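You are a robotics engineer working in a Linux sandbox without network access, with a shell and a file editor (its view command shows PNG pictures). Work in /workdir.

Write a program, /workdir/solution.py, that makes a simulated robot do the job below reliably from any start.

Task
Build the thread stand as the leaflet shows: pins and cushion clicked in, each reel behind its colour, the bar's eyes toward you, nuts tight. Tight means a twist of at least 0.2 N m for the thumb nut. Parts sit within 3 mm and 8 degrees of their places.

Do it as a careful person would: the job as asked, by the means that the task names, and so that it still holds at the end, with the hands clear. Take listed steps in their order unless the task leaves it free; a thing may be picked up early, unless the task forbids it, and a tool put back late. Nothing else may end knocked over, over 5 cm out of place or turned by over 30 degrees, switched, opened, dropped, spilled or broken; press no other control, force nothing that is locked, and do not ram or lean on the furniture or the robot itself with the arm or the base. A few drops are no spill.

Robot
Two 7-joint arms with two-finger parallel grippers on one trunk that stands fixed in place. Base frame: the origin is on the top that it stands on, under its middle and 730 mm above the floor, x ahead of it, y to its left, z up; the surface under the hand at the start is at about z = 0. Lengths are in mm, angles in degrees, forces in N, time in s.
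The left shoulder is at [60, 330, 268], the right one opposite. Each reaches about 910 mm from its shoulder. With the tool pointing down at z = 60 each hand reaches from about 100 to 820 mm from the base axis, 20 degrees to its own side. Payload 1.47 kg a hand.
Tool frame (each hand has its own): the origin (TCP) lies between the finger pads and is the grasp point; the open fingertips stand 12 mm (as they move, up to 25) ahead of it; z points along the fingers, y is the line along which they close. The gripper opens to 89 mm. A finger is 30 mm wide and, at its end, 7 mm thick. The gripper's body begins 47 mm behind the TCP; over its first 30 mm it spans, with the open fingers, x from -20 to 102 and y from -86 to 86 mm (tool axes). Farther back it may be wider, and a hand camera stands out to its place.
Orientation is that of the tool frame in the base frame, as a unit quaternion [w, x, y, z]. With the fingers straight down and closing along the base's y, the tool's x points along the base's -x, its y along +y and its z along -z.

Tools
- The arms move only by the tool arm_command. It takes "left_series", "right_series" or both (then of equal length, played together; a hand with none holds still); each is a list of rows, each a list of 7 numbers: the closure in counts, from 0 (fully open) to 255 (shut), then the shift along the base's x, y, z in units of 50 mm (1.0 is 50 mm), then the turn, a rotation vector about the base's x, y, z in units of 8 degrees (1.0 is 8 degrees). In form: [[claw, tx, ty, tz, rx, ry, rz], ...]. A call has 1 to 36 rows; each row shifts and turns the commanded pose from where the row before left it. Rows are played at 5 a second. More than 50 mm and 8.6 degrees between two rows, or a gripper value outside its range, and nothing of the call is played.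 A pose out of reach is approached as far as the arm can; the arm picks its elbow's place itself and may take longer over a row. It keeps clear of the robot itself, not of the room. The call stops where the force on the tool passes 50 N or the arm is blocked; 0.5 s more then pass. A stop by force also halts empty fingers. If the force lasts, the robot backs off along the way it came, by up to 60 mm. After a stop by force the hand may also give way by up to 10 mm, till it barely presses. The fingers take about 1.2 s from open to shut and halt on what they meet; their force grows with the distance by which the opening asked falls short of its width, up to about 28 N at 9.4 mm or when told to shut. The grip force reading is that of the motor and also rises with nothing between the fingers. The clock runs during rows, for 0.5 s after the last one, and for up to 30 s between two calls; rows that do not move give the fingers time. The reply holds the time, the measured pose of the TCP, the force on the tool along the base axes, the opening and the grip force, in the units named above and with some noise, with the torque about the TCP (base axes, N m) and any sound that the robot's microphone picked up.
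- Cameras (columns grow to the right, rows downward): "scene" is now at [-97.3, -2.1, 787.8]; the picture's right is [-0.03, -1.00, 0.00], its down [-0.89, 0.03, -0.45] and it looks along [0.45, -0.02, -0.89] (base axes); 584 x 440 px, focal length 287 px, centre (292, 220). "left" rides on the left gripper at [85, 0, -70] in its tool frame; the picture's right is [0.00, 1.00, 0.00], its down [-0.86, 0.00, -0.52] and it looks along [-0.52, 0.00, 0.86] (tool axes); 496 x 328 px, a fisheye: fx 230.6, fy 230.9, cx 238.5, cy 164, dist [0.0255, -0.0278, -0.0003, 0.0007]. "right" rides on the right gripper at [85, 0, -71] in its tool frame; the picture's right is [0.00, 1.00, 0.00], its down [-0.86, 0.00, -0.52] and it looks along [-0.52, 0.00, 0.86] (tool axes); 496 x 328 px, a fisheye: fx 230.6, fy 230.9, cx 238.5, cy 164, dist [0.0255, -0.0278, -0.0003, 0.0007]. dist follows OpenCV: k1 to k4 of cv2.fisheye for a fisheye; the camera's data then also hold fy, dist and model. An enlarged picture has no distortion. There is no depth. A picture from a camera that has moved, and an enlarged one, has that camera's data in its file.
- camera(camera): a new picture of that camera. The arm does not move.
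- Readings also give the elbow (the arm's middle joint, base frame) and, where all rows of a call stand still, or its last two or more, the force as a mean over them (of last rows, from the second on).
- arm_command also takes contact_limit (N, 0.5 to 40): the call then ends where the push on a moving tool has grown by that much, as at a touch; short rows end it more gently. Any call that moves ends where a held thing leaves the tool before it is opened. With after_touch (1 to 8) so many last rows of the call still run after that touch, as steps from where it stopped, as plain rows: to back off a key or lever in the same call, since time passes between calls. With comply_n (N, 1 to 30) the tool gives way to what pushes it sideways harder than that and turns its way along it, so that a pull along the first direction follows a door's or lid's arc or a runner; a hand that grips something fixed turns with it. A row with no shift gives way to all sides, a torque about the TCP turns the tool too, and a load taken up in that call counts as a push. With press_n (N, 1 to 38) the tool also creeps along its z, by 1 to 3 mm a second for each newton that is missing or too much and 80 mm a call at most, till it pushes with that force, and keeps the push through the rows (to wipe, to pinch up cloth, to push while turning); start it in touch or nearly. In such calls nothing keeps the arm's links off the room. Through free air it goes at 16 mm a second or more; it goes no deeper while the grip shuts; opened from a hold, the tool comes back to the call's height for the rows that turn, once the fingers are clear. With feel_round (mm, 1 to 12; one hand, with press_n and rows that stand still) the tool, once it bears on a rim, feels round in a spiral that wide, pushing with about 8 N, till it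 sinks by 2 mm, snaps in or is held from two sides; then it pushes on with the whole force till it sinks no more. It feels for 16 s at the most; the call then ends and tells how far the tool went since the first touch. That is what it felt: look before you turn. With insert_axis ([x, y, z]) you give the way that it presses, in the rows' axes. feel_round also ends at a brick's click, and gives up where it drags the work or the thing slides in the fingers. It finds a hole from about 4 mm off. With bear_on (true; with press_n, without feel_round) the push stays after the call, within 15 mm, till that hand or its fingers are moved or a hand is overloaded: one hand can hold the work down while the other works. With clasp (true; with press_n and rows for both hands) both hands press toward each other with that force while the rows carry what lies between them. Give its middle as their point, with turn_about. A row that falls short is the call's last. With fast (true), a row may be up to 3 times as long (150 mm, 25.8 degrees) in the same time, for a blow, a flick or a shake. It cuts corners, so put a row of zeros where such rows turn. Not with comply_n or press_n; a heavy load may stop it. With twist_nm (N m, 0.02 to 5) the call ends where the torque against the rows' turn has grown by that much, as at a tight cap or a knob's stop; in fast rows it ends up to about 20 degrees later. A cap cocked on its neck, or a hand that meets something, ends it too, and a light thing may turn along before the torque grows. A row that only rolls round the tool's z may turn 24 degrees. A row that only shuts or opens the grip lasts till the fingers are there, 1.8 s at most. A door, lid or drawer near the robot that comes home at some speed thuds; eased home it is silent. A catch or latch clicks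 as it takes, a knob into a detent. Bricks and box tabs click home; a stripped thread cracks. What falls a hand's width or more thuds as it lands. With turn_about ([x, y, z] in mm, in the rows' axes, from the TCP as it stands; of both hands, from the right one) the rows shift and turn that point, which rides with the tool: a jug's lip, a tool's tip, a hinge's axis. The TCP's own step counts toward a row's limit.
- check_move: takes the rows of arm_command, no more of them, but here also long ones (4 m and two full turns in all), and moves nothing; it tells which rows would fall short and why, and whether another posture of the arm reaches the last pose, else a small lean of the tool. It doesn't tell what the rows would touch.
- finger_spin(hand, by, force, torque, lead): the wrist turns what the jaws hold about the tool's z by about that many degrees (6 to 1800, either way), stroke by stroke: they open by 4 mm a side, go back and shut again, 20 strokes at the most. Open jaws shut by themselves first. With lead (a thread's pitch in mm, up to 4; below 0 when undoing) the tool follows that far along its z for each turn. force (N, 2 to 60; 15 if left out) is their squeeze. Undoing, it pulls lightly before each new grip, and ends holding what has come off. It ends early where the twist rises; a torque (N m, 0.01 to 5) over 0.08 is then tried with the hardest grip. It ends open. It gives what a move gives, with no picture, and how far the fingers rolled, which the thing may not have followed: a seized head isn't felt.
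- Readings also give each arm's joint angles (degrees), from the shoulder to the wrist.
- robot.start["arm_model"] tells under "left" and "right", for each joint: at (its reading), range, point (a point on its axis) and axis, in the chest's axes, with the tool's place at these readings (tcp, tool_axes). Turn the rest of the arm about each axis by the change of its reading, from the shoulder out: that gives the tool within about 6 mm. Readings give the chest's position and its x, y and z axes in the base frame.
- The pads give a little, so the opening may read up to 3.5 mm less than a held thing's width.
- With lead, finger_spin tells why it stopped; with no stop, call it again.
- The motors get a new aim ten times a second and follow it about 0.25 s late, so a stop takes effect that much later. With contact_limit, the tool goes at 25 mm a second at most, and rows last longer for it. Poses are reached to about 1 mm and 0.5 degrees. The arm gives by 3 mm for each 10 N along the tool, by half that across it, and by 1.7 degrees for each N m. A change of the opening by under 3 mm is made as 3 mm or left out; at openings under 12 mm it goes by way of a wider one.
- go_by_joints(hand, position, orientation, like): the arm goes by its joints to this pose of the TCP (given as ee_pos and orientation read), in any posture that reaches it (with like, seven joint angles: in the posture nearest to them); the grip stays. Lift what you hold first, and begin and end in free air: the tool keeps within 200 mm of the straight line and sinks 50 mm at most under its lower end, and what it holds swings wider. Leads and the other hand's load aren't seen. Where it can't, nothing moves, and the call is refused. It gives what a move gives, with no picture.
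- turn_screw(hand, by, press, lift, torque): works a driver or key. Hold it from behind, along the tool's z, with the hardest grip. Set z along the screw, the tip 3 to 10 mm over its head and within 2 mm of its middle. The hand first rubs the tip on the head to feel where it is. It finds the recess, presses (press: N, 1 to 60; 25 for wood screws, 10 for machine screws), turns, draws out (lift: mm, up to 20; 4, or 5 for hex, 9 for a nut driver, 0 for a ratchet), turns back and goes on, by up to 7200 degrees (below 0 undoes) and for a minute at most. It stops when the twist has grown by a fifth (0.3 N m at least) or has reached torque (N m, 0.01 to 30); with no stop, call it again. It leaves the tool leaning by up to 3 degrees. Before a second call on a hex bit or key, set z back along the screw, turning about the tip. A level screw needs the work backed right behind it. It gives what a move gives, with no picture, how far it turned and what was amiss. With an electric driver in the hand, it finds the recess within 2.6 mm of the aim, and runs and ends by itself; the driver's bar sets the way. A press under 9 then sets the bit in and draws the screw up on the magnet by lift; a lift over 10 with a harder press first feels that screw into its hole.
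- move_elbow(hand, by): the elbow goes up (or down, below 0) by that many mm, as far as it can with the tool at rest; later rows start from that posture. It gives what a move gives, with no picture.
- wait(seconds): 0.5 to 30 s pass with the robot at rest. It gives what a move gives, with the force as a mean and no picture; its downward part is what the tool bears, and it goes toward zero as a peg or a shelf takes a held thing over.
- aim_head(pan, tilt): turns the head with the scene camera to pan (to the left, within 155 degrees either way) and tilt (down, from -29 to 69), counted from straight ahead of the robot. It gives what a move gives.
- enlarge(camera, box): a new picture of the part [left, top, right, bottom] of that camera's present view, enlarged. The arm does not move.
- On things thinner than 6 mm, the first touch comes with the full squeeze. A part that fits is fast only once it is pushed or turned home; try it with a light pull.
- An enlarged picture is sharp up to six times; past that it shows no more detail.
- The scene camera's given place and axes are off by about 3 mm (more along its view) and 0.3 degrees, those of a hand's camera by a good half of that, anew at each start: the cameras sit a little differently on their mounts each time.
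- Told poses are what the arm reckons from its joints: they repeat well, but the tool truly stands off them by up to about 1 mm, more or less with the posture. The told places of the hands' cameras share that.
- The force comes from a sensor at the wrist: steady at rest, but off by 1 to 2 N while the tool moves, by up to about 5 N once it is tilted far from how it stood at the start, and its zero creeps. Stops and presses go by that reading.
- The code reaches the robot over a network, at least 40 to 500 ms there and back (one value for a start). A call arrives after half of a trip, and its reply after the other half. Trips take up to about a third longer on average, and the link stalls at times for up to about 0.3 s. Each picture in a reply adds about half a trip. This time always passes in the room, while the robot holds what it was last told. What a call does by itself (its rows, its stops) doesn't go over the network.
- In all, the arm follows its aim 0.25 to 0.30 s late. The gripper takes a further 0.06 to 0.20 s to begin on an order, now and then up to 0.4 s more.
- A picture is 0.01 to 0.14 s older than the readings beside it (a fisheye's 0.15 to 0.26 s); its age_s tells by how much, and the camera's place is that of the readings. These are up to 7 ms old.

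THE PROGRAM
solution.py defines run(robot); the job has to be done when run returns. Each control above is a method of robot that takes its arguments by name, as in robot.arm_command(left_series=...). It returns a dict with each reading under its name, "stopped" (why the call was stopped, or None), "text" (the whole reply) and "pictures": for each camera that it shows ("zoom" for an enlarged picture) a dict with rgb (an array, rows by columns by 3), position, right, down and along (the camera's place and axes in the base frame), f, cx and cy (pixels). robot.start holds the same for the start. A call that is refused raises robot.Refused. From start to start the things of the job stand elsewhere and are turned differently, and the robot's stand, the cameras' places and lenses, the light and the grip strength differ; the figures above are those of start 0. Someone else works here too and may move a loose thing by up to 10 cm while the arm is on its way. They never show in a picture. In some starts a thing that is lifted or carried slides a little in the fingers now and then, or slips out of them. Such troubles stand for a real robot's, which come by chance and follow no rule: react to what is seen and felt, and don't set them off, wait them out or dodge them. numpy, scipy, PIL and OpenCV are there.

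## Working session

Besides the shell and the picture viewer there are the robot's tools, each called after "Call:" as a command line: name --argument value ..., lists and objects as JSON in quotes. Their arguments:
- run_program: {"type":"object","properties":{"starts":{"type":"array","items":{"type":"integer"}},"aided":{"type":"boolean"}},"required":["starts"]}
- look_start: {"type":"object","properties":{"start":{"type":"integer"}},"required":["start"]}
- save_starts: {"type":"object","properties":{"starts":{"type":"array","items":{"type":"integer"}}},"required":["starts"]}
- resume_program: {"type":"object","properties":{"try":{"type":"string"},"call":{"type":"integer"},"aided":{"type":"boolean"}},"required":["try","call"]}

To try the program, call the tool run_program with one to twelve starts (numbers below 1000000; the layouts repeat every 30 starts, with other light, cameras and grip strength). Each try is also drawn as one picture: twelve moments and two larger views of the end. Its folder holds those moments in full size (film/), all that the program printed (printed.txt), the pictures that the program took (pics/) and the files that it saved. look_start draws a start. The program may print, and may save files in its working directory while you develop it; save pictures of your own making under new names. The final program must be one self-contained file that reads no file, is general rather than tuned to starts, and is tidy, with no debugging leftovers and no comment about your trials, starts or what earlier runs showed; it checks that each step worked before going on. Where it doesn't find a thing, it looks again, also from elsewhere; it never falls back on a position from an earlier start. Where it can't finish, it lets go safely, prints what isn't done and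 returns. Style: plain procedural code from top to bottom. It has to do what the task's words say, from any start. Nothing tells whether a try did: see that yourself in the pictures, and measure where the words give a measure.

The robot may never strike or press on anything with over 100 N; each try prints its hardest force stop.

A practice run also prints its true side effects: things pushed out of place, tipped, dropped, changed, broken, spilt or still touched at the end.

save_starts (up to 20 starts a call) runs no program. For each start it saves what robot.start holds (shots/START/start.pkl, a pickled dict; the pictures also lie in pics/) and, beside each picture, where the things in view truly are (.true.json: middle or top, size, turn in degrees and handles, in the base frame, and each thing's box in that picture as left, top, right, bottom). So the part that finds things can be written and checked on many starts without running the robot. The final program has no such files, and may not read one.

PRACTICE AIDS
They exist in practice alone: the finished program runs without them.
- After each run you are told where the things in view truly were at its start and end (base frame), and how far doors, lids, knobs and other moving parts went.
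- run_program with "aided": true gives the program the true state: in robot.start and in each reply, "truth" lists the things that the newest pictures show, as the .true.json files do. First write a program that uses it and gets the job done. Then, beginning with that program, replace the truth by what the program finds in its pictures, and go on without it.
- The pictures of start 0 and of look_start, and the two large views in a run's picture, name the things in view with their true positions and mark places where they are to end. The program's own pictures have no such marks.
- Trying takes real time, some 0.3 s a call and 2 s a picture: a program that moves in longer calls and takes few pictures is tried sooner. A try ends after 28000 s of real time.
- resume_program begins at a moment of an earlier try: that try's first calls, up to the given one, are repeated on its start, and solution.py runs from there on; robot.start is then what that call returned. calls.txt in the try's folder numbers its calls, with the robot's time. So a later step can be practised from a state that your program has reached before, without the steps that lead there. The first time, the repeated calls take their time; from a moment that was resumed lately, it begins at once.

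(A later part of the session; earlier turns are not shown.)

```bash
cd /workdir; cat src/c_move.py src/d_see.py
```

```text
# ---------------------------------------------------------------- moving

def call(control, **arguments):
    reply = getattr(state['robot'], control)(**arguments)
    if 'left_ee_pos' in reply:
        state['reading'] = reply
        state['clicked'] |= any(sound in str(reply.get('heard')) for sound in ('snap', 'click'))
    return reply


def tool_pose(hand):
    w, x, y, z = state['reading'][hand + '_orientation']
    return np.array(state['reading'][hand + '_ee_pos'], float), Rotation.from_quat([x, y, z, w]).as_matrix()


def finger_gap(hand):
    return state['reading'][hand + '_finger_gap']


def closure(gap):
    return float(np.interp(gap, [0, 6, 12, 22.4, 36.7, 54, 72, 88.7], [255, 235, 220, 190, 150, 100, 50, 0]))


def from_shoulder(hand, place):
    return np.subtract(place[:2], [60, 330 * SIDE[hand]])


def wrist_shift(hand, place):
    """How the wrist would have to shift from over this place to be neither too near its shoulder nor under the wall cabinet."""
    way = from_shoulder(hand, place)
    return way * max(0, FOLDED / np.linalg.norm(way) - 1) - [max(0, place[0] - state['farthest'] - 10), 0]


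def wrist_strain(hand, place, yaw):
    """About how far the last joint stands from the middle of its range at this pose."""
    return abs(wrap(SIDE[hand] * (yaw - heading(from_shoulder(hand, place))) + 172))


def posture(hand, place, rot):
    """About the joint angles of this pose when the elbow is up."""
    way = from_shoulder(hand, place - WRIST * rot[:, 2])
    reach, forearm = np.linalg.norm(way), spin(heading(way) * UP) @ spin([0, 105, 0])
    twist, bend, roll = Rotation.from_matrix(forearm.T @ rot @ spin(180 * UP)).as_euler('ZYZ', degrees=True)
    return np.array([heading(way), 0.19 * reach - 89, 0, 184 - 0.17 * reach, twist, bend, roll]) * np.resize([-SIDE[hand], 1], 7)


def take_aim(hand):
    """Go on from where the tool is, after it was stopped or has moved by itself."""
    place, rot = tool_pose(hand)
    yaw = heading(rot[:, 1]) - 90
    aims[hand].update(place=place, rot=rot, yaw=yaw, lean=float(np.degrees(np.arctan2(rot[2, 0], -rot[2, 2]))))


def rows_to(hand, place, yaw=None, lean=None, step=40.0, count=None):
    """The rows of a straight move from the hand's aim; the aim moves on to its end."""
    aim = aims[hand]
    start = np.array([*aim['place'], aim['yaw'], aim['lean']])
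    way = np.array([*place, aim['yaw'] if yaw is None else yaw, aim['lean'] if lean is None else lean]) - start
    way[3] = wrap(way[3])
    askew = turn_between(tool_rot(*start[3:]), aim['rot'])
    count = count or int(max(np.linalg.norm(way[:3]) / step, (np.hypot(*way[3:]) + np.linalg.norm(askew)) / 7)) + 1
    rows = []
    for k in range(1, count + 1):
        pose = start + way * k / count
        rot = spin(askew * (1 - k / count)) @ tool_rot(*pose[3:])
        rows.append([aim['claw']] + (way[:3] / count / 50).tolist() + (turn_between(aim['rot'], rot) / 8).tolist())
        aim.update(place=pose[:3], rot=rot, yaw=pose[3], lean=pose[4])
    return rows


def still(hand, count):
    return [[aims[hand]['claw'], 0, 0, 0, 0, 0, 0]] * count


def play(series, **options):
    """Play rows on one hand or both, and let the tools come to rest. True if they got to their aims."""
    length = max(len(rows) for rows in series.values()) + 2
    series = {hand: rows + still(hand, length - len(rows)) for hand, rows in series.items()}
    for first in range(0, length, 36):
        stopped = call('arm_command', **{hand + '_series': rows[first:first + 36] for hand, rows in series.items()},
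                       **options)['stopped']
        if stopped:
            break
    arrived = not stopped
    for hand in series:
        place, rot = tool_pose(hand)
        astray = np.linalg.norm(place - aims[hand]['place']) > 10 or np.linalg.norm(turn_between(rot, aims[hand]['rot'])) > 5
        if stopped or astray:
            take_aim(hand)
            arrived = False
    return arrived


def move(hand, place, yaw=None, lean=None, step=40.0, **options):
    return play({hand: rows_to(hand, place, yaw, lean, step)}, **options)


def swing(hand, place, yaw, lean=0.0, detour=True):
    """Go through free air by the joints, which keeps the elbow up and off the side wall; if need be by way of the resting place."""
    rot = tool_rot(yaw, lean)
    if place[0] - WRIST * rot[0, 2] > state['farthest'] + 25:
        return False
    try:
        call('go_by_joints', hand=hand, position=[float(v) for v in place], like=posture(hand, place, rot).tolist(),
             orientation=np.roll(Rotation.from_matrix(rot).as_quat(), 1).tolist())
    except state['robot'].Refused:
        return detour and swing(hand, rest_place(hand), 90 * SIDE[hand], 0, False) and swing(hand, place, yaw, lean, False)
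    take_aim(hand)
    return np.linalg.norm(aims[hand]['place'] - place) < 5 and abs(wrap(aims[hand]['yaw'] - yaw)) < 3


def rise(hand, height):
    place = aims[hand]['place']
    return place[2] > height - 5 or move(hand, [*place[:2], height])


def travel(hand, place, yaw, lean=0.0, height=TRAVEL):
    """Up, across and down till a touch; a short way is gone at the height of its end."""
    if np.linalg.norm((place - aims[hand]['place'])[:2]) < 20 and abs(wrap(yaw - aims[hand]['yaw'])) < 15:
        return rise(hand, place[2]) and move(hand, place, yaw, lean, contact_limit=8)
    return (rise(hand, height) and swing(hand, np.array([*place[:2], max(height, place[2])]), yaw, lean)
            and (place[2] >= height or move(hand, place, yaw, lean, contact_limit=8)))


def settle(hand):
    """Take out what the tool stands off its aim."""
    for _ in range(2):
        place, rot = tool_pose(hand)
        miss = aims[hand]['place'] - place
        turn = turn_between(rot, aims[hand]['rot'])
        if np.linalg.norm(miss[:2]) < 0.7 and np.abs(turn).max() < 0.3:
            return
        row = [aims[hand]['claw']] + (0.8 * miss / 50).tolist() + (0.8 * turn / 8).tolist()
        call('arm_command', **{hand + '_series': [row] + still(hand, 2)})


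def set_gap(gap, *hands):
    for hand in hands:
        aims[hand]['claw'] = closure(gap)
    call('arm_command', **{hand + '_series': still(hand, 3) for hand in hands})


def rest_place(hand, out=0):
    return np.array([330, (365 + out) * SIDE[hand], 230.0])


def park(*hands, out=0):
    """Take the hands aside, out of the scene camera's view of the work; farther out, they leave all room to the other."""
    return all([travel(hand, rest_place(hand, out), 90 * SIDE[hand]) for hand in hands
                if np.linalg.norm(aims[hand]['place'] - rest_place(hand, out)) > 5])


def unfold_arms():
    """Bring both arms aside: the left elbow passes low under the wall cabinet, the right keeps off the side wall."""
    elbow = state['reading']['left_elbow']
    if elbow[0] > 130 and elbow[2] > 450:
        call('move_elbow', hand='left', by=440 - elbow[2])
        take_aim('left')
    move('left', [*aims['left']['place'][:2], min(aims['left']['place'][2], 240)], step=25)
    move('left', rest_place('left'), step=25)
    return all(swing(hand, rest_place(hand), 90 * SIDE[hand]) for hand in SIDE)


# ---------------------------------------------------------------- seeing

def note_cameras():
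    """Keep each camera's lens and where it sits: the scene camera in the room, the others on their tools."""
    state['cameras'] = {}
    for name, raw in state['reading']['pictures'].items():
        place, rot = tool_pose(name) if name in SIDE else (np.zeros(3), LEVEL)
        state['cameras'][name] = {
            'eye': (raw['position'] - place) @ rot, 'axes': rot.T @ np.array([raw['right'], raw['down'], raw['along']]).T,
            'f': raw['f'], 'centre': np.array([raw['cx'], raw['cy']]), 'size': np.array(raw['rgb'].shape[1::-1]),
            'error': np.zeros(6)}


def corrected(pic, error):
    """The picture with its camera shifted and turned in its own axes."""
    return dict(pic, eye=pic['eye'] + pic['axes'] @ error[:3], axes=pic['axes'] @ spin(error[3:]))


def look(name, points, margin):
    """An enlarged picture that holds these points and the margin round them, as far as the camera sees them."""
    camera = state['cameras'][name]
    place, rot = tool_pose(name) if name in SIDE else (np.zeros(3), LEVEL)
    seen = ((np.atleast_2d(points) - place) @ rot - camera['eye']) @ camera['axes']
    seen = (seen[:, None] + margin * np.array([[1, 0, 0], [-1, 0, 0], [0, 1, 0], [0, -1, 0]])).reshape(-1, 3)
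    off = np.hypot(seen[:, 0], seen[:, 1]) + 1e-9
    scale = np.arctan2(off, seen[:, 2]) / off if name in SIDE else 1 / seen[:, 2]
    pixels = camera['centre'] + camera['f'] * seen[:, :2] * scale[:, None]
    low, high = np.clip(pixels.min(0), 0, camera['size'] - 30), np.clip(pixels.max(0), 30, camera['size'])
    raw = call('enlarge', camera=name, box=[int(v) for v in (*low, *high)])['pictures']['zoom']
    return corrected({'rgb': raw['rgb'].astype(np.float32), 'eye': place + rot @ camera['eye'], 'axes': rot @ camera['axes'],
                      'f': raw['f'], 'centre': np.array([raw['cx'], raw['cy']], float), 'fields': {},
                      'fingers': (place, rot, finger_gap(name)) if name in SIDE else None}, camera['error'])


def project(pic, points):
    seen = (points - pic['eye']) @ pic['axes']
    return pic['centre'] + pic['f'] * seen[..., :2] / np.maximum(seen[..., 2:], 1.0)


def in_view(pic, pixels):
    return ((pixels > 3) & (pixels < np.array(pic['rgb'].shape[1::-1]) - 3)).all(-1)


def open_outline(pic, kind, place, rot):
    """A thing's outline without what the fingers of the camera's own hand hide or touch."""
    points, tangents = outline(kind, place, rot, pic['eye'])
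    seen = np.ones(len(points), bool)
    if pic['fingers']:
        tcp, axes, gap = pic['fingers']
        eye, ends = (pic['eye'] - tcp) @ axes, (points - tcp) @ axes
        for x in (15, 5, -5, -15):
            share = np.minimum((eye[0] - x) / np.maximum(eye[0] - ends[:, 0], 1e-3), 1)
            across, y, z = (eye + share[:, None] * (ends - eye)).T
            out = np.abs(y) - gap / 2
            seen &= ((across > 15.5) | (z > TIP) | (out < np.interp(z, [-30, -19, -18], [10, 3, -0.5]))
                     | (out > np.interp(z, [-40, -16, 6, 7], [45, 13, 13, 7])))
    return (points[seen], tangents[seen]) if seen.sum() > 5 else (points, tangents)


def sample(image, pixels):
    """The image's values at these pixels, zero outside it."""
    grid = (pixels.astype(np.float32) - 0.5).reshape(-1, pixels.shape[-2], 2)
    return cv2.remap(image, grid, None, cv2.INTER_LINEAR).reshape(pixels.shape[:-1] + image.shape[2:])


def gradients(pic, blur):
    """The colour structure tensor: xx, yy and xy."""
    smooth = cv2.GaussianBlur(np.log(pic['rgb'] + 15), (0, 0), blur)
    gx, gy = cv2.Sobel(smooth, -1, 1, 0), cv2.Sobel(smooth, -1, 0, 1)
    return (gx * gx).sum(2), (gy * gy).sum(2), (gx * gy).sum(2)


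def edge_response(pic, blur, pixels, normals):
    """How clearly the picture shows edges with these normals at these pixels: 1 at best, below 0 across them."""
    if blur not in pic['fields']:
        xx, yy, xy = gradients(pic, blur)
        noise = 3 * np.percentile(xx + yy, 35) + (0.06 / blur) ** 2
        around = 0.35 * (xx + yy) + 0.65 * cv2.GaussianBlur(xx + yy, (0, 0), 2.0 * blur) + noise
        pic['fields'][blur] = (np.dstack([xx - yy, 2 * xy]) / (1.6 * around[..., None])).astype(np.float32)
    field, (nx, ny) = sample(pic['fields'][blur], pixels), normals.T
    return field[..., 0] * (nx * nx - ny * ny) + field[..., 1] * 2 * nx * ny


def edge_pixels(pic, points, tangents):
    """The pixels of edge points, and the normals of the edges there."""
    pixels = project(pic, points)
    along = project(pic, points + 0.1 * tangents) - pixels
    return pixels, along[:, ::-1] * [1, -1] / (np.linalg.norm(along, axis=1, keepdims=True) + 1e-9)


def edge_matches(pic, kind, place, rot, reach):
    """The thing's edge points in its own frame; for each, the best edge within reach, its normal and a weight."""
    points, tangents = open_outline(pic, kind, place, rot)
    pixels, normals = edge_pixels(pic, points, tangents)
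    steps = np.arange(-reach, reach + 0.1, 0.25)[:, None]
    response = np.maximum(edge_response(pic, 1.0, pixels + steps[..., None] * normals, normals), 1e-3)
    best = (response * (1 - 0.5 * (steps / reach) ** 2)).argmax(0)
    mass = (np.abs(steps - steps[best, 0]) <= 1.25) * response ** 2
    weight = 2 * np.clip(response[best, np.arange(len(best))] - 0.15, 0, 0.5) * in_view(pic, pixels)
    return (points - place) @ rot, pixels + ((mass * steps).sum(0) / mass.sum(0))[:, None] * normals, normals, weight


def edge_misfit(pic, place, rot, matches):
    points, pixels, normals, weight = matches
    return weight * ((project(pic, place + points @ rot.T) - pixels) * normals).sum(1)


def all_round(found, normals):
    """The mean of the responses along an outline, lowered where its edges of one direction show less than the rest."""
    weights = (normals @ np.array([[1, 0.707, 0, -0.707], [0, 0.707, 1, 0.707]])) ** 6 + 0.02
    return 0.4 * found.mean(-1) + 0.6 * (found @ weights / weights.sum(0)).min(-1)


def likeness(pic, kind, place, rot):
    """The share of a thing's outline that the picture shows; much of it may be hidden only if it is large or held."""
    pixels, normals = edge_pixels(pic, *open_outline(pic, kind, place, rot))
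    shown = in_view(pic, pixels)
    if not shown.any():
        return 0.0
    found = np.clip(edge_response(pic, 1.0, pixels, normals) / 0.8, -0.3, 1)[shown]
    partly = pic.get('holding') or 'wire' in SHAPES[kind]
    needed = min(150, (0.33 if partly else 0.8) * len(outline(kind, place, rot, pic['eye'])[0]))
    return float((found.mean() if partly else all_round(found, normals[shown])) * min(1, len(found) / needed))


def fit(pic, kind, place, rot, slack, frame=LEVEL, reaches=(4, 3, 2, 2)):
    """Pull a thing's pose onto the edges; slack is how far it may be off along and about the axes of frame."""
    def moved(change):
        return place + frame @ (change * slack)[:3], spin(frame @ (change * slack)[3:]) @ rot

    def misfit(change):
        off = edge_misfit(pic, *moved(change), matches)
        return np.concatenate([off / (1 + (off / (0.15 * reach)) ** 2) ** 0.25, change])

    change = np.zeros(6)
    for reach in reaches:
        matches = edge_matches(pic, kind, *moved(change), reach)
        change = least_squares(misfit, change, max_nfev=10).x
    place, rot = moved(change)
    return {'kind': kind, 'place': place, 'rot': rot, 'score': likeness(pic, kind, place, rot)}


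def best_of(fits):
    return max(fits, key=lambda thing: thing['score'], default={'score': 0})


def scan(pic, kind, rot, places, step):
    """The rough likeness of a thing at each of some places that lie close together, a step apart."""
    middle = places.mean(0)
    points, tangents = open_outline(pic, kind, middle, rot)
    thinned = slice(None, None, max(1, len(points) // (200 if 'wire' in SHAPES[kind] else 70)))
    points, tangents = points[thinned], tangents[thinned]
    blur = max(1.0, round(0.5 * step * pic['f'] / np.linalg.norm(middle - pic['eye'])))
    normals = edge_pixels(pic, points, tangents)[1]
    found = np.clip(edge_response(pic, blur, project(pic, places[:, None] + (points - middle)), normals), -0.3, 0.8)
    return found.mean(1) if pic.get('holding') or 'wire' in SHAPES[kind] else all_round(found, normals)


def search(pic, kind, poses, low, high, step, count):
    """The likeliest poses of a thing, one for each spot, in a patch of the table; poses are (height, rotation)."""
    grid = np.stack(np.meshgrid(np.arange(low[0], high[0], step), np.arange(low[1], high[1], step), [0.0]), -1)[:, :, 0]
    busy = (notable(pic, grid + poses[0][0] * UP) > 0.1) | (kind == 'base')
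    scores, which = np.zeros(busy.shape, np.float32), np.zeros(busy.shape, int)
    tiles = np.where(busy, ((grid - [*low, 0]) // 90) @ [1, 100, 0], -1)
    for tile in np.unique(tiles[busy]):
        cells = tiles == tile
        found = np.array([scan(pic, kind, rot, grid[cells] + height * UP, step) for height, rot in poses])
        scores[cells], which[cells] = found.max(0), found.argmax(0)
    peaks = np.argwhere((scores >= cv2.dilate(scores, np.ones((7, 7)))) & (scores > 0.1))
    peaks = sorted(map(tuple, peaks), key=lambda cell: -scores[cell])[:count]
    return [(grid[cell] + poses[which[cell]][0] * UP, poses[which[cell]][1]) for cell in peaks]


def search_by_marks(pic, kind, height, mark, row, apart):
    """The likeliest level poses of a thing that has a row of round marks, from pairs of them so many apart."""
    spots = [place for place, _ in search(pic, mark, [(height + row[0][2], LEVEL)], *TABLE, 1.5, 30)]
    poses = []
    for a in spots:
        for b in spots:
            if abs(np.linalg.norm(b - a) - (row[apart][0] - row[0][0])) < 6:
                rot = spin(heading(b - a) * UP)
                poses += [((a + b - rot @ pair) / 2, rot) for pair in row[:-apart] + row[apart:]]
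    return sorted(poses, key=lambda pose: -scan(pic, kind, pose[1], pose[0][None], 3)[0])[:6]


def notable(pic, points):
    """Near 1 within 12 mm of an edge, else near 0."""
    xx, yy, _ = gradients(pic, 1.0)
    marked = xx + yy > 12 * np.percentile(xx + yy, 35)
    width = int(24 * pic['f'] / np.linalg.norm(points.reshape(-1, 3).mean(0) - pic['eye'])) | 1
    return sample(cv2.dilate(marked.astype(np.float32), np.ones((width, width))), project(pic, points))


def change_from(earlier, pic):
    """A picture of what has changed since an earlier one of the same view."""
    ratio = (pic['rgb'] + 15) / (earlier['rgb'] + 15)
    return dict(pic, rgb=115 * ratio / np.median(ratio, axis=(0, 1)) - 15, fields={}, now=pic, earlier=earlier)


def changed_patches(change, known):
    """The middle of each part-sized patch in a picture of changes, outside the outlines of these things."""
    marked = (np.abs(np.log((change['rgb'] + 15) / 115)).max(2) > 0.25).astype(np.uint8)
    for thing in known:
        hull = cv2.convexHull(project(change, surface(thing['kind'], thing['place'], thing['rot'])).astype(np.int32))
        cv2.fillConvexPoly(marked, hull, 0)
        cv2.polylines(marked, [hull], True, 0, 9)
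    boxes, middles = cv2.connectedComponentsWithStats(cv2.dilate(cv2.erode(marked, np.ones((3, 3))), np.ones((7, 7))))[2:]
    rays = np.column_stack([(middles + 0.5 - change['centre']) / change['f'], np.ones(len(middles))]) @ change['axes'].T
    depths = (14 - change['eye'][2]) / rays[:, 2]
    areas = boxes[:, cv2.CC_STAT_AREA] * (depths / change['f']) ** 2
    return (change['eye'] + depths[:, None] * rays)[(areas > 120) & (areas < 5000)]


def streak(pic, middles, axes, along, inside, outside):
    """For many poses of a rod and some places along it: how much the colours inside it differ from those on both sides, 0 to 1."""
    across = np.cross(axes, middles - pic['eye'])
    sideways = project(pic, middles + across / np.linalg.norm(across, axis=1, keepdims=True)) - project(pic, middles)
    centres = project(pic, middles[:, None] + np.outer(along, np.ones(3)) * axes[:, None])
    pixels = centres[:, :, None] + np.array([-outside, outside, *inside])[:, None] * sideways[:, None, None]
    colours = np.log(sample(pic['rgb'], pixels.reshape(len(middles), -1, 2)) + 15).reshape(*pixels.shape[:3], 3)
    left, right, within = np.split(colours, [1, 2], axis=2)
    contrast = np.min([np.abs(within - ground).max(3) for ground in (left, right, (left + right) / 2)], axis=0).mean(2)
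    return np.where(in_view(pic, pixels).all(2), contrast ** 2 / (contrast ** 2 + 0.04), 0.4)


def pin_likeness(pic, middles, axes):
    """A lying pin mirrors the room and has no clear outline: it shows as a streak of its length with a collar near one end."""
    shaft = streak(pic, middles, axes, [-35, -31, *range(-17, 36, 6), 35, -44, -40, 40, 44], (-1.7, 0, 1.7), 4.5)
    collar = streak(pic, middles, axes, [-24.5, 24.5], (-4.6, 4.6), 7.5)
    return shaft[:, :-4].mean(1) - 0.4 * shaft[:, -4:].mean(1) + 0.12 * (collar[:, 0] - collar[:, 1])


def tint(pic, points):
    """The colour at these points whatever the brightness: red against green, and yellow against blue."""
    red, green, blue = np.log(np.median(sample(pic['rgb'], project(pic, points)), axis=0) + 15)
    return np.array([red - green, (red + green) / 2 - blue])


def bareness(pic, place):
    """Near 1 where a small thing is ringed by one even colour, and lower amid clutter."""
    circle = ring(21 * pic['f'] / np.linalg.norm(place - pic['eye']), (*project(pic, place), 0), 3)[:, :2]
    colours = np.log(sample(cv2.GaussianBlur(pic['rgb'], (0, 0), 1.5), circle) + 15)
    change = colours - np.median(colours, axis=0)
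    return float(np.mean(np.exp(-(change.mean(1) / 0.25) ** 2 - (change.std(1) / 0.046) ** 2)))


def skin_tint(pic, thing):
    shape = SHAPES[thing['kind']]
    points = ring(shape['skin'][0], (0, 0, shape['skin'][1]))[:, :3]
    if 'profile' in shape:
        seen = unhidden(shape, points, (pic['eye'] - thing['place']) @ thing['rot'])
        points = points[seen] if seen.any() else points
    return tint(pic.get('now', pic), thing['place'] + points @ thing['rot'].T)
```

```bash
cd /workdir; cat src/e_base.py src/f_find.py
```

```text
# ---------------------------------------------------------------- the base

def table_pictures():
    """The table in three enlargements of the scene camera, with the hands aside."""
    park(*SIDE)
    return [look('scene', [(x, y + dy, 0) for x in (110, 580) for dy in (-220, 220)], 0) for y in (340, 0, -340)]


def find_base(pics):
    """Find the base anywhere on the table by its row of dots. True if it was found."""
    best = best_of(fit(pic, 'base', place, rot, [3, 3, 0.3, 0, 0, 3])
                   for pic in pics for place, rot in search_by_marks(pic, 'base', 0, 'dot', DOTS, 2))
    if best['score'] > 0.35:
        state['base'] = best['place'], best['rot']
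    return best['score'] > 0.35


def base_in(pic, slack):
    """The best fit of the base in a picture, about where it was last seen."""
    place, rot = state['base']
    guesses = [(place, rot)] + search(pic, 'base', [(0, rot)], place[:2] - 18, place[:2] + 18, 1.5, 2)
    return best_of(fit(pic, 'base', *guess, slack, reaches=(8, 5, 3, 2)) for guess in guesses)


def free_room(pics):
    """A grid on the table, and how far each of its points is from the edges that things other than the base make."""
    grid = np.stack(np.meshgrid(np.arange(0.0, 600, 2), np.arange(-500.0, 500, 2), [0.0]), -1)[:, :, 0]
    taken = np.zeros(grid.shape[:2], bool)
    for pic in pics:
        xx, yy, _ = gradients(pic, 1.0)
        edges = (xx + yy > 0.5).astype(np.uint8)
        hull = cv2.convexHull(project(pic, on_base(np.vstack([CORNERS, CORNERS * [1, 1, 0]]))).astype(np.int32))
        cv2.fillConvexPoly(edges, hull, 0)
        cv2.polylines(edges, [hull], True, 0, 30)
        for foot in on_base(POST_FEET):
            cv2.line(edges, *project(pic, foot + [[0, 0, 0], [0, 0, 115]]).astype(int).tolist(), 0, 30)
        taken |= sample(edges, project(pic, grid)) > 0
    taken[grid[..., 0] < 160] = False
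    return grid, 2 * cv2.distanceTransform((~taken).astype(np.uint8), cv2.DIST_L2, 5)


def turning_spot(pics):
    """A spot near the robot where the base has room to turn, and far enough from both shoulders for the arms."""
    grid, room = free_room(pics)
    cramped = np.maximum(FOLDED + 125 - np.hypot(grid[..., 0] - 60, 330 - np.abs(grid[..., 1])), 0)
    merit = np.minimum(room, 170) - 0.1 * np.linalg.norm(grid - [240, 0, 0], axis=2) - 0.7 * cramped
    merit[(grid[..., 0] < 240) | (np.linalg.norm(grid - state['base'][0], axis=2) > 160)] = -1000
    return grid[np.unravel_index(merit.argmax(), merit.shape)]


def slide_base(spot, angle):
    """Take the base by its posts with both hands, slide it to the spot and turn it there.

    The fingers close across the base, and the farther hand leans back to keep its forearm off the wall cabinet.
    """
    place, rot = state['base']
    posts = dict(zip(SIDE, sorted((POST_FEET + 76 * UP) @ rot.T, key=lambda post: -(spin(angle / 2 * UP) @ post)[1])))
    near, far = sorted(SIDE, key=lambda hand: (spin(angle / 2 * UP) @ posts[hand])[0])
    yaw = heading(posts[near] - posts[far])
    set_gap(45, *SIDE)
    if (all(travel(hand, place + posts[hand] + 75 * UP, yaw, 15.0 * (hand == far)) for hand in (near, far))
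            and play({hand: rows_to(hand, place + posts[hand]) for hand in SIDE}, contact_limit=6)):
        set_gap(0, *SIDE)
        if all(9 < finger_gap(hand) < 16 for hand in SIDE):
            count = int(np.linalg.norm(spot - place) / 8) + 1
            series = {hand: rows_to(hand, spot + posts[hand], count=count) for hand in SIDE}
            for share in np.linspace(0, angle, int(abs(angle) / 4) + 2)[1:]:
                for hand in SIDE:
                    series[hand] += rows_to(hand, spot + spin(share * UP) @ posts[hand], yaw + share, count=1)
            play(series)
        set_gap(45, *SIDE)
    play({hand: rows_to(hand, [*aims[hand]['place'][:2], TRAVEL]) for hand in SIDE})
    park(far, near)


def face_base():
    """Turn the base on the table till its dots face the robot, a quarter turn at a time. True if they do."""
    for _ in range(7):
        pics = table_pictures()
        if not find_base(pics):
            continue
        angle = wrap(-heading(state['base'][1][:, 1]))
        if abs(angle) < 10:
            return True
        slide_base(turning_spot(pics), angle if abs(angle) < 100 else angle - np.sign(angle) * 90)
    return False


def learn_mount(name, pics, leeway, base_leeway):
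    """Fit how a camera sits on its mount, together with the base's pose, to its pictures. True if they agree."""
    place, rot = state['base']
    views = [(pic, base_in(pic, [5, 5, 3, 0.5, 0.5, 1])) for pic in pics]
    views = [(pic, edge_matches(pic, 'base', found['place'], found['rot'], 2)) for pic, found in views if found['score'] > 0.45]

    def base_pose(values):
        return np.array([*(place[:2] + values[6:8]), 0]), spin(values[8] * UP) @ rot

    def misfit(values):
        return np.concatenate([edge_misfit(corrected(pic, values[:6]), *base_pose(values), matches)
                               for pic, matches in views] + [values / [*leeway, *base_leeway]])

    values = least_squares(misfit, least_squares(misfit, np.zeros(9)).x, loss='soft_l1').x
    if len(views) < 0.7 * len(pics) or np.abs(misfit(values)).mean() > 1 or np.abs(values[:6] / leeway).max() > 5:
        return False
    state['cameras'][name]['error'] = state['cameras'][name]['error'] + values[:6]
    state['base'] = base_pose(values)
    return True


def centre_on_fingers(hand):
    """Shift a hand's camera sideways so that the shut fingers show where they are."""
    set_gap(0, hand)
    place, rot = tool_pose(hand)
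    pic = dict(look(hand, place + 5 * rot[:, 2], 35), fingers=None)
    found = best_of(fit(pic, 'fingers', place + y * rot[:, 1], rot, [0, 2, 0, 0, 0, 0], rot, (6, 3, 2)) for y in range(-2, 3))
    if found['score'] > 0.4:
        state['cameras'][hand]['error'][0] -= (found['place'] - place) @ rot[:, 1]


def calibrate(name):
    """Calibrate a camera on the base: a hand's with the hand turned several ways, the scene camera after those."""
    if name == 'scene':
        return learn_mount(name, [look(name, on_base(CORNERS), 60)], [3, 3, 6, 0.3, 0.3, 0.3], [0.1, 0.1, 0.05])
    pics = []
    for x, y, z, yaw in ((0, 10, 200, 10), (0, -25, 85, 0), (-20, -45, 185, 90), (0, -90, 185, 180), (20, -45, 185, 250)):
        if travel(name, on_base((-SIDE[name] * x, y, z)), SIDE[name] * yaw + heading(state['base'][1][:, 1]), 0, 185):
            pics.append(look(name, on_base(np.vstack([DOTS[1:5], HOLES[1:5]])), 25))
    park(name)
    if len(pics) < 4 or not learn_mount(name, pics, [2, 2, 2, 0.2, 0.2, 0.2], [30, 30, 5]):
        return False
    centre_on_fingers(name)
    return True


def prepare_base():
    """Step 1: the base stands with its dots toward the robot, and the cameras agree on where it is."""
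    waiting = ['left', 'right', 'scene']
    for _ in range(4):
        if not face_base():
            return False
        while waiting and calibrate(waiting[0]):
            waiting.pop(0)
        if not waiting:
            pic = look('scene', on_base(DOTS), 15)
            for seat, dot in zip([seat for seat in seats if seat['kind'] == 'reel'], DOTS):
                seat['tint'] = tint(pic, on_base(ring(3, dot)[:, :3]))
            return True
    return False


# ---------------------------------------------------------------- finding the parts

def upright(thing):
    return thing['rot'][2, 2] > 0.97


def fallen_poses(kind, floor, step):
    """The heights and rotations of a part whose lowest point is at this height, at tilts a step apart."""
    poses = []
    for tilt in range(0, 181, step):
        depth = -surface(kind, np.zeros(3), spin([0, tilt, 0]))[:, 2].min()
        yaws = np.linspace(0, 360, int(2.2 * PARTS[kind]['half'] * np.sin(np.radians(tilt))) + 1, endpoint=False)
        poses += [(floor + depth, spin(yaw * UP) @ spin([0, tilt, 0])) for yaw in yaws]
    return poses


def seen_in(pic, thing):
    sight = pic['eye'] - thing['place']
    return dict(thing, tint=skin_tint(pic, thing), sight=sight / np.linalg.norm(sight))


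def fit_resting(pic, kind, place, rot, doubt, reaches=(8, 5, 3, 2)):
    """Fit a part that rests on something; doubt is how much its height and, unless it stands, its tilt may be off."""
    free = kind == 'bar' or abs(rot[2, 2]) < 0.999
    return seen_in(pic, fit(pic, kind, place, rot, [3, 3, doubt, doubt * free, doubt * free, 5 * free], reaches=reaches))


def fit_near(pic, thing):
    """The best fit of a part in a close picture, about as it was last seen; the bar and a fallen part also end for end."""
    kind, place = thing['kind'], thing['place']
    turns = (-2, 0, 2) if kind == 'bar' else (0,) if upright(thing) else (-14, -7, 0, 7, 14)
    poses = [(place[2], spin(turn * UP) @ thing['rot']) for turn in turns]
    guesses = search(pic, kind, poses, place[:2] - 20, place[:2] + 20, 1, 3) + [(place, thing['rot'])]
    if len(turns) > 1:
        guesses += [(place, spin(180 * UP) @ rot) for place, rot in guesses]
    return best_of(fit_resting(pic, kind, *guess, 3) for guess in guesses)


def fit_lying_pin(views, place, spread):
    """The pose of a lying pin that suits all these pictures best, from guesses strewn ever more closely round the best ones."""
    random, poses = np.random.default_rng(0), np.array([[*place, 0, 0]])
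    for scale in ([*spread, 360, 16], *np.outer([1, 0.7, 0.5, 0.3, 0.2, 0.1], [3, 3, spread[2] / 3, 4, 6])):
        poses = np.repeat(poses, 15000 if len(poses) == 1 else 60, axis=0)
        poses = poses + scale * random.normal(size=poses.shape) + np.outer(random.random(len(poses)) < 0.1, [0, 0, 0, 180, 0])
        rots = Rotation.from_euler('ZY', poses[:, 3:] + [0, 90], degrees=True).as_matrix()
        sunk = np.maximum(3 + PARTS['pin']['half'] * np.abs(rots[:, 2, 2]) - poses[:, 2], 0)
        scores = np.array([pin_likeness(pic, poses[:, :3], rots[:, :, 2]) for pic in views])
        best = np.argsort(0.015 * sunk - scores.mean(0))[:60]
        poses = poses[best]
    return seen_in(views[-1], {'kind': 'pin', 'place': poses[0, :3], 'rot': rots[best[0]], 'score': scores[-1, best[0]]})


def fit_any_way(pic, thing):
    """The best fit of a part in a close picture; unless it plainly stands as it seemed to, it may rest in any way."""
    kind, place = thing['kind'], thing['place']
    if kind == 'pin' and not upright(thing):
        thing['views'].append(pic)
        return fit_lying_pin(thing['views'][:1] + thing['views'][1:][-2:], place, [6, 6, 9 * (len(thing['views']) > 1)])
    found = fit_near(pic, thing)
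    if kind in ('pin', 'bar') or found['score'] > (0.6 if upright(thing) and not thing['doubtful'] else 0.8):
        return found
    others = [fit_resting(pic, kind, *guess, 3) for floor in (0, 6, 13, 19)
              for guess in search(pic, kind, fallen_poses(kind, floor, 15), place[:2] - 22, place[:2] + 22, 1.5, 3)]
    return best_of([found] + [other for other in others if other['score'] > 0.45])


def open_seats(kind):
    return [seat for seat in seats if seat['kind'] == kind and not seat['done']]


def seated():
    return [{'kind': seat['kind'], 'place': on_base(seat['at']), 'rot': state['base'][1]} for seat in seats if seat['done']]


def unlike(thing, seat):
    return np.linalg.norm(thing['tint'] - seat['tint'])


def coloured(find):
    """Whether a find has the colour of its kind; a reel seen end-on does not show it."""
    kind, (red, yellow) = find['kind'], find['tint']
    if kind == 'reel':
        return abs(find['sight'] @ find['rot'][:, 2]) < 0.965 and any(unlike(find, seat) < 0.65 for seat in open_seats(kind))
    steel = -0.25 < red < 0.45 and yellow < 0.55
    return {'pin': steel, 'thimble': steel, 'cushion': red > 0.45 > yellow - 0.2 or not upright(find), 'nut': yellow > 0.65}.get(kind, True)


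def loose(find):
    """Whether a find is neither in a seat nor, if it is small, a fixture of the base."""
    taken = [(seat['at'], 11 + 8 * (seat['kind'] in ('reel', 'cushion'))) for seat in seats if seat['done'] or seat['tried']]
    if find['kind'] in ('pin', 'thimble', 'nut'):
        taken += [(PEG_FOOT + 7 * UP, 11)] + [(foot + height * UP, 11) for foot in POST_FEET for height in range(5, 111, 15)]
    return all(np.linalg.norm(np.cross(on_base(at) - find['place'], find['sight'])) > room for at, room in taken)


def distinct(find, thing):
    """Whether two finds are not of one part; a pin may lie close by a standing one."""
    if find['kind'] == thing['kind'] == 'pin' and not upright(find):
        return np.linalg.norm(find['place'] - thing['place']) > 30
    return np.linalg.norm((find['place'] - thing['place'])[:2]) > 18


def merit_of(pic, find):
    """A find's likeness, less something where a close look found nothing, and less what showed of it before the change.

    A fallen part and the thimble, which mirrors the table, show only faintly: they count more near the other parts.
    """
    kind, place, rot = find['kind'], find['place'], find['rot']
    missed = sum(np.linalg.norm((place - spot)[:2]) < 20 for spot in state['missed'])
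    merit = find['score'] - 0.2 * missed - 0.04 * (not upright(find))
    astray = min((np.linalg.norm((place - spot)[:2]) for spot in state['spots']), default=0)
    remote = np.clip(0.002 * (astray - 115), 0, 0.25)
    if 'earlier' in pic and kind == 'pin':
        before, now = (pin_likeness(pic[when], place[None], rot[None, :, 2])[0] for when in ('earlier', 'now'))
        return merit - remote - find['score'] + now - before
    if 'earlier' in pic:
        return merit - remote + 0.3 - max(0, likeness(pic['earlier'], kind, place, rot))
    return merit - remote + 0.35 * (bareness(pic, place) - 0.6) if kind == 'thimble' or not upright(find) else merit


def fits_in(pic, kind, fallen, count):
    """The likeliest fits of a kind: the bar's by its holes; in a picture of changes, one for each patch that no known part explains."""
    if kind == 'bar':
        guesses = [guess for height in (20, 7) for guess in search_by_marks(pic, 'bar', height, 'hole', BAR_HOLES, 1)]
    elif 'earlier' not in pic:
        pose_sets = [[(FALLS[kind]['standing'], LEVEL)]] + [fallen_poses(kind, 2, 90)] * fallen
        guesses = [guess for poses in pose_sets for guess in search(pic, kind, poses, *TABLE, 2, count)]
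    else:
        patches, poses = changed_patches(pic, state['first things'] + things + seated()), fallen_poses(kind, 6, 30)
        if kind == 'pin':
            return [fit_lying_pin([pic], middle, [12, 12, 0]) for middle in patches]
        guesses = [guess for middle in patches for guess in search(pic, kind, poses, middle[:2] - 14, middle[:2] + 14, 2, 1)]
    return filter(coloured, (fit_resting(pic, kind, *guess, 0, (4, 3, 2)) for guess in guesses))


def find_parts(pics, kind, least, fallen=False):
    """Add the likeliest parts of a kind to the loose things, as many as are missing."""
    wanted = len(open_seats(kind)) - sum(thing['kind'] == kind for thing in things)
    finds = [dict(find, merit=merit_of(pic, find), doubtful=kind in state['touched'], views=[pic])
             for pic in pics if wanted for find in fits_in(pic, kind, fallen, wanted + 4) if loose(find)]
    for find in sorted(finds, key=lambda find: -find['merit']):
        if wanted and find['merit'] > least and all(distinct(find, thing) for thing in things):
            things.append(find)
            wanted -= 1
            if find['score'] > 0.6 and kind != 'thimble' and upright(find):
                state['spots'].append(find['place'])


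def pictures_from_behind():
    """The base and the table before it, seen by a hand from the far side: what the mast and the seated parts hide from the head."""
    place = state['base'][0]
    there = travel('left', place + TRAVEL * UP, 180)
    pics = [look('left', [(x, place[1] + y + dy, 10) for x in (90, place[0] + 70) for dy in (-110, 110)], 0) for y in (-170, 0, 170) if there]
    park('left')
    return pics


def survey(seat):
    """Look over the table from the head and both hands for the loose parts; for this seat's, also fallen or half hidden."""
    wide = table_pictures()
    if not find_base(wide):
        return False
    sides = [look(hand, [(x, SIDE[hand] * y, 20) for x in (170, 490) for y in (200, 440)], 0) for hand in SIDE]
    tiles = [look('scene', [(x + dx, y + dy, 20) for dx in (-135, 135) for dy in (-130, 130)], 0)
             for x in (220, 445) for y in (390, 195, 0, -195, -390)]
    things.clear()
    find_parts(wide + sides, 'bar', 0.4)
    for kind in ('reel', 'cushion', 'nut', 'pin', 'thimble'):
        find_parts(sides + tiles, kind, 0.6 if kind == 'thimble' else 0.5)
    if state['spots'] and 'first tiles' not in state:
        state.update({'first tiles': tiles, 'first things': [dict(thing) for thing in things], 'farthest': np.max(state['spots'], 0)[0]})
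    kind = seat['kind']
    changes = list(map(change_from, state['first tiles'], tiles)) if kind in state['touched'] and kind in FALLS else []
    find_parts(changes, kind, 0.58)
    if kind in FALLS and part_for(seat) is None:
        things[:] = [thing for thing in things if thing['kind'] != kind or thing['score'] > 0.55]
        find_parts(sides + tiles + (changes and changes + pictures_from_behind()), kind, 0.36, fallen=True)
    return True


def part_in(seat, camera):
    """The part as a camera shows it in its seat, home or not yet, or None."""
    kind, place = seat['kind'], on_base(seat['at'])
    half = PARTS[kind]['half']
    ends = on_base(POST_FEET + 95 * UP) if kind == 'bar' else [place - half * UP, place + half * UP]
    pic = look(camera, ends, 30)
    found = best_of(fit(pic, kind, place + height * UP, state['base'][1], [1, 1, 2, 0, 0, 0.5 * (kind == 'bar')], reaches=(8, 5, 3, 2))
                    for height in (0, 4, 8))
    return dict(found, doubtful=False) if found['score'] > 0.4 and np.linalg.norm((found['place'] - place)[:2]) < 3 else None


def part_for(seat):
    """The loose part that belongs in a seat: a reel by its colour, else the nearest that was seen clearly.

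    A fallen part may be in the way, so it is tried first.
    """
    parts = [thing for thing in things if thing['kind'] == seat['kind']]
    if seat['kind'] != 'reel':
        return max(parts, key=lambda thing: (thing['merit'] > 0.56, upright(thing) == bool(state['balked']), -thing['place'][0]), default=None)
    free = open_seats('reel')
    costs = np.reshape([unlike(thing, other) ** 2 for thing in parts for other in free], (len(parts), len(free)))
    for k, n in zip(*linear_sum_assignment(costs)):
        if free[n] is seat and all(unlike(parts[k], seat) < unlike(parts[k], other) + 0.17 for other in seats if 'tint' in other):
            return parts[k]
    return None
```

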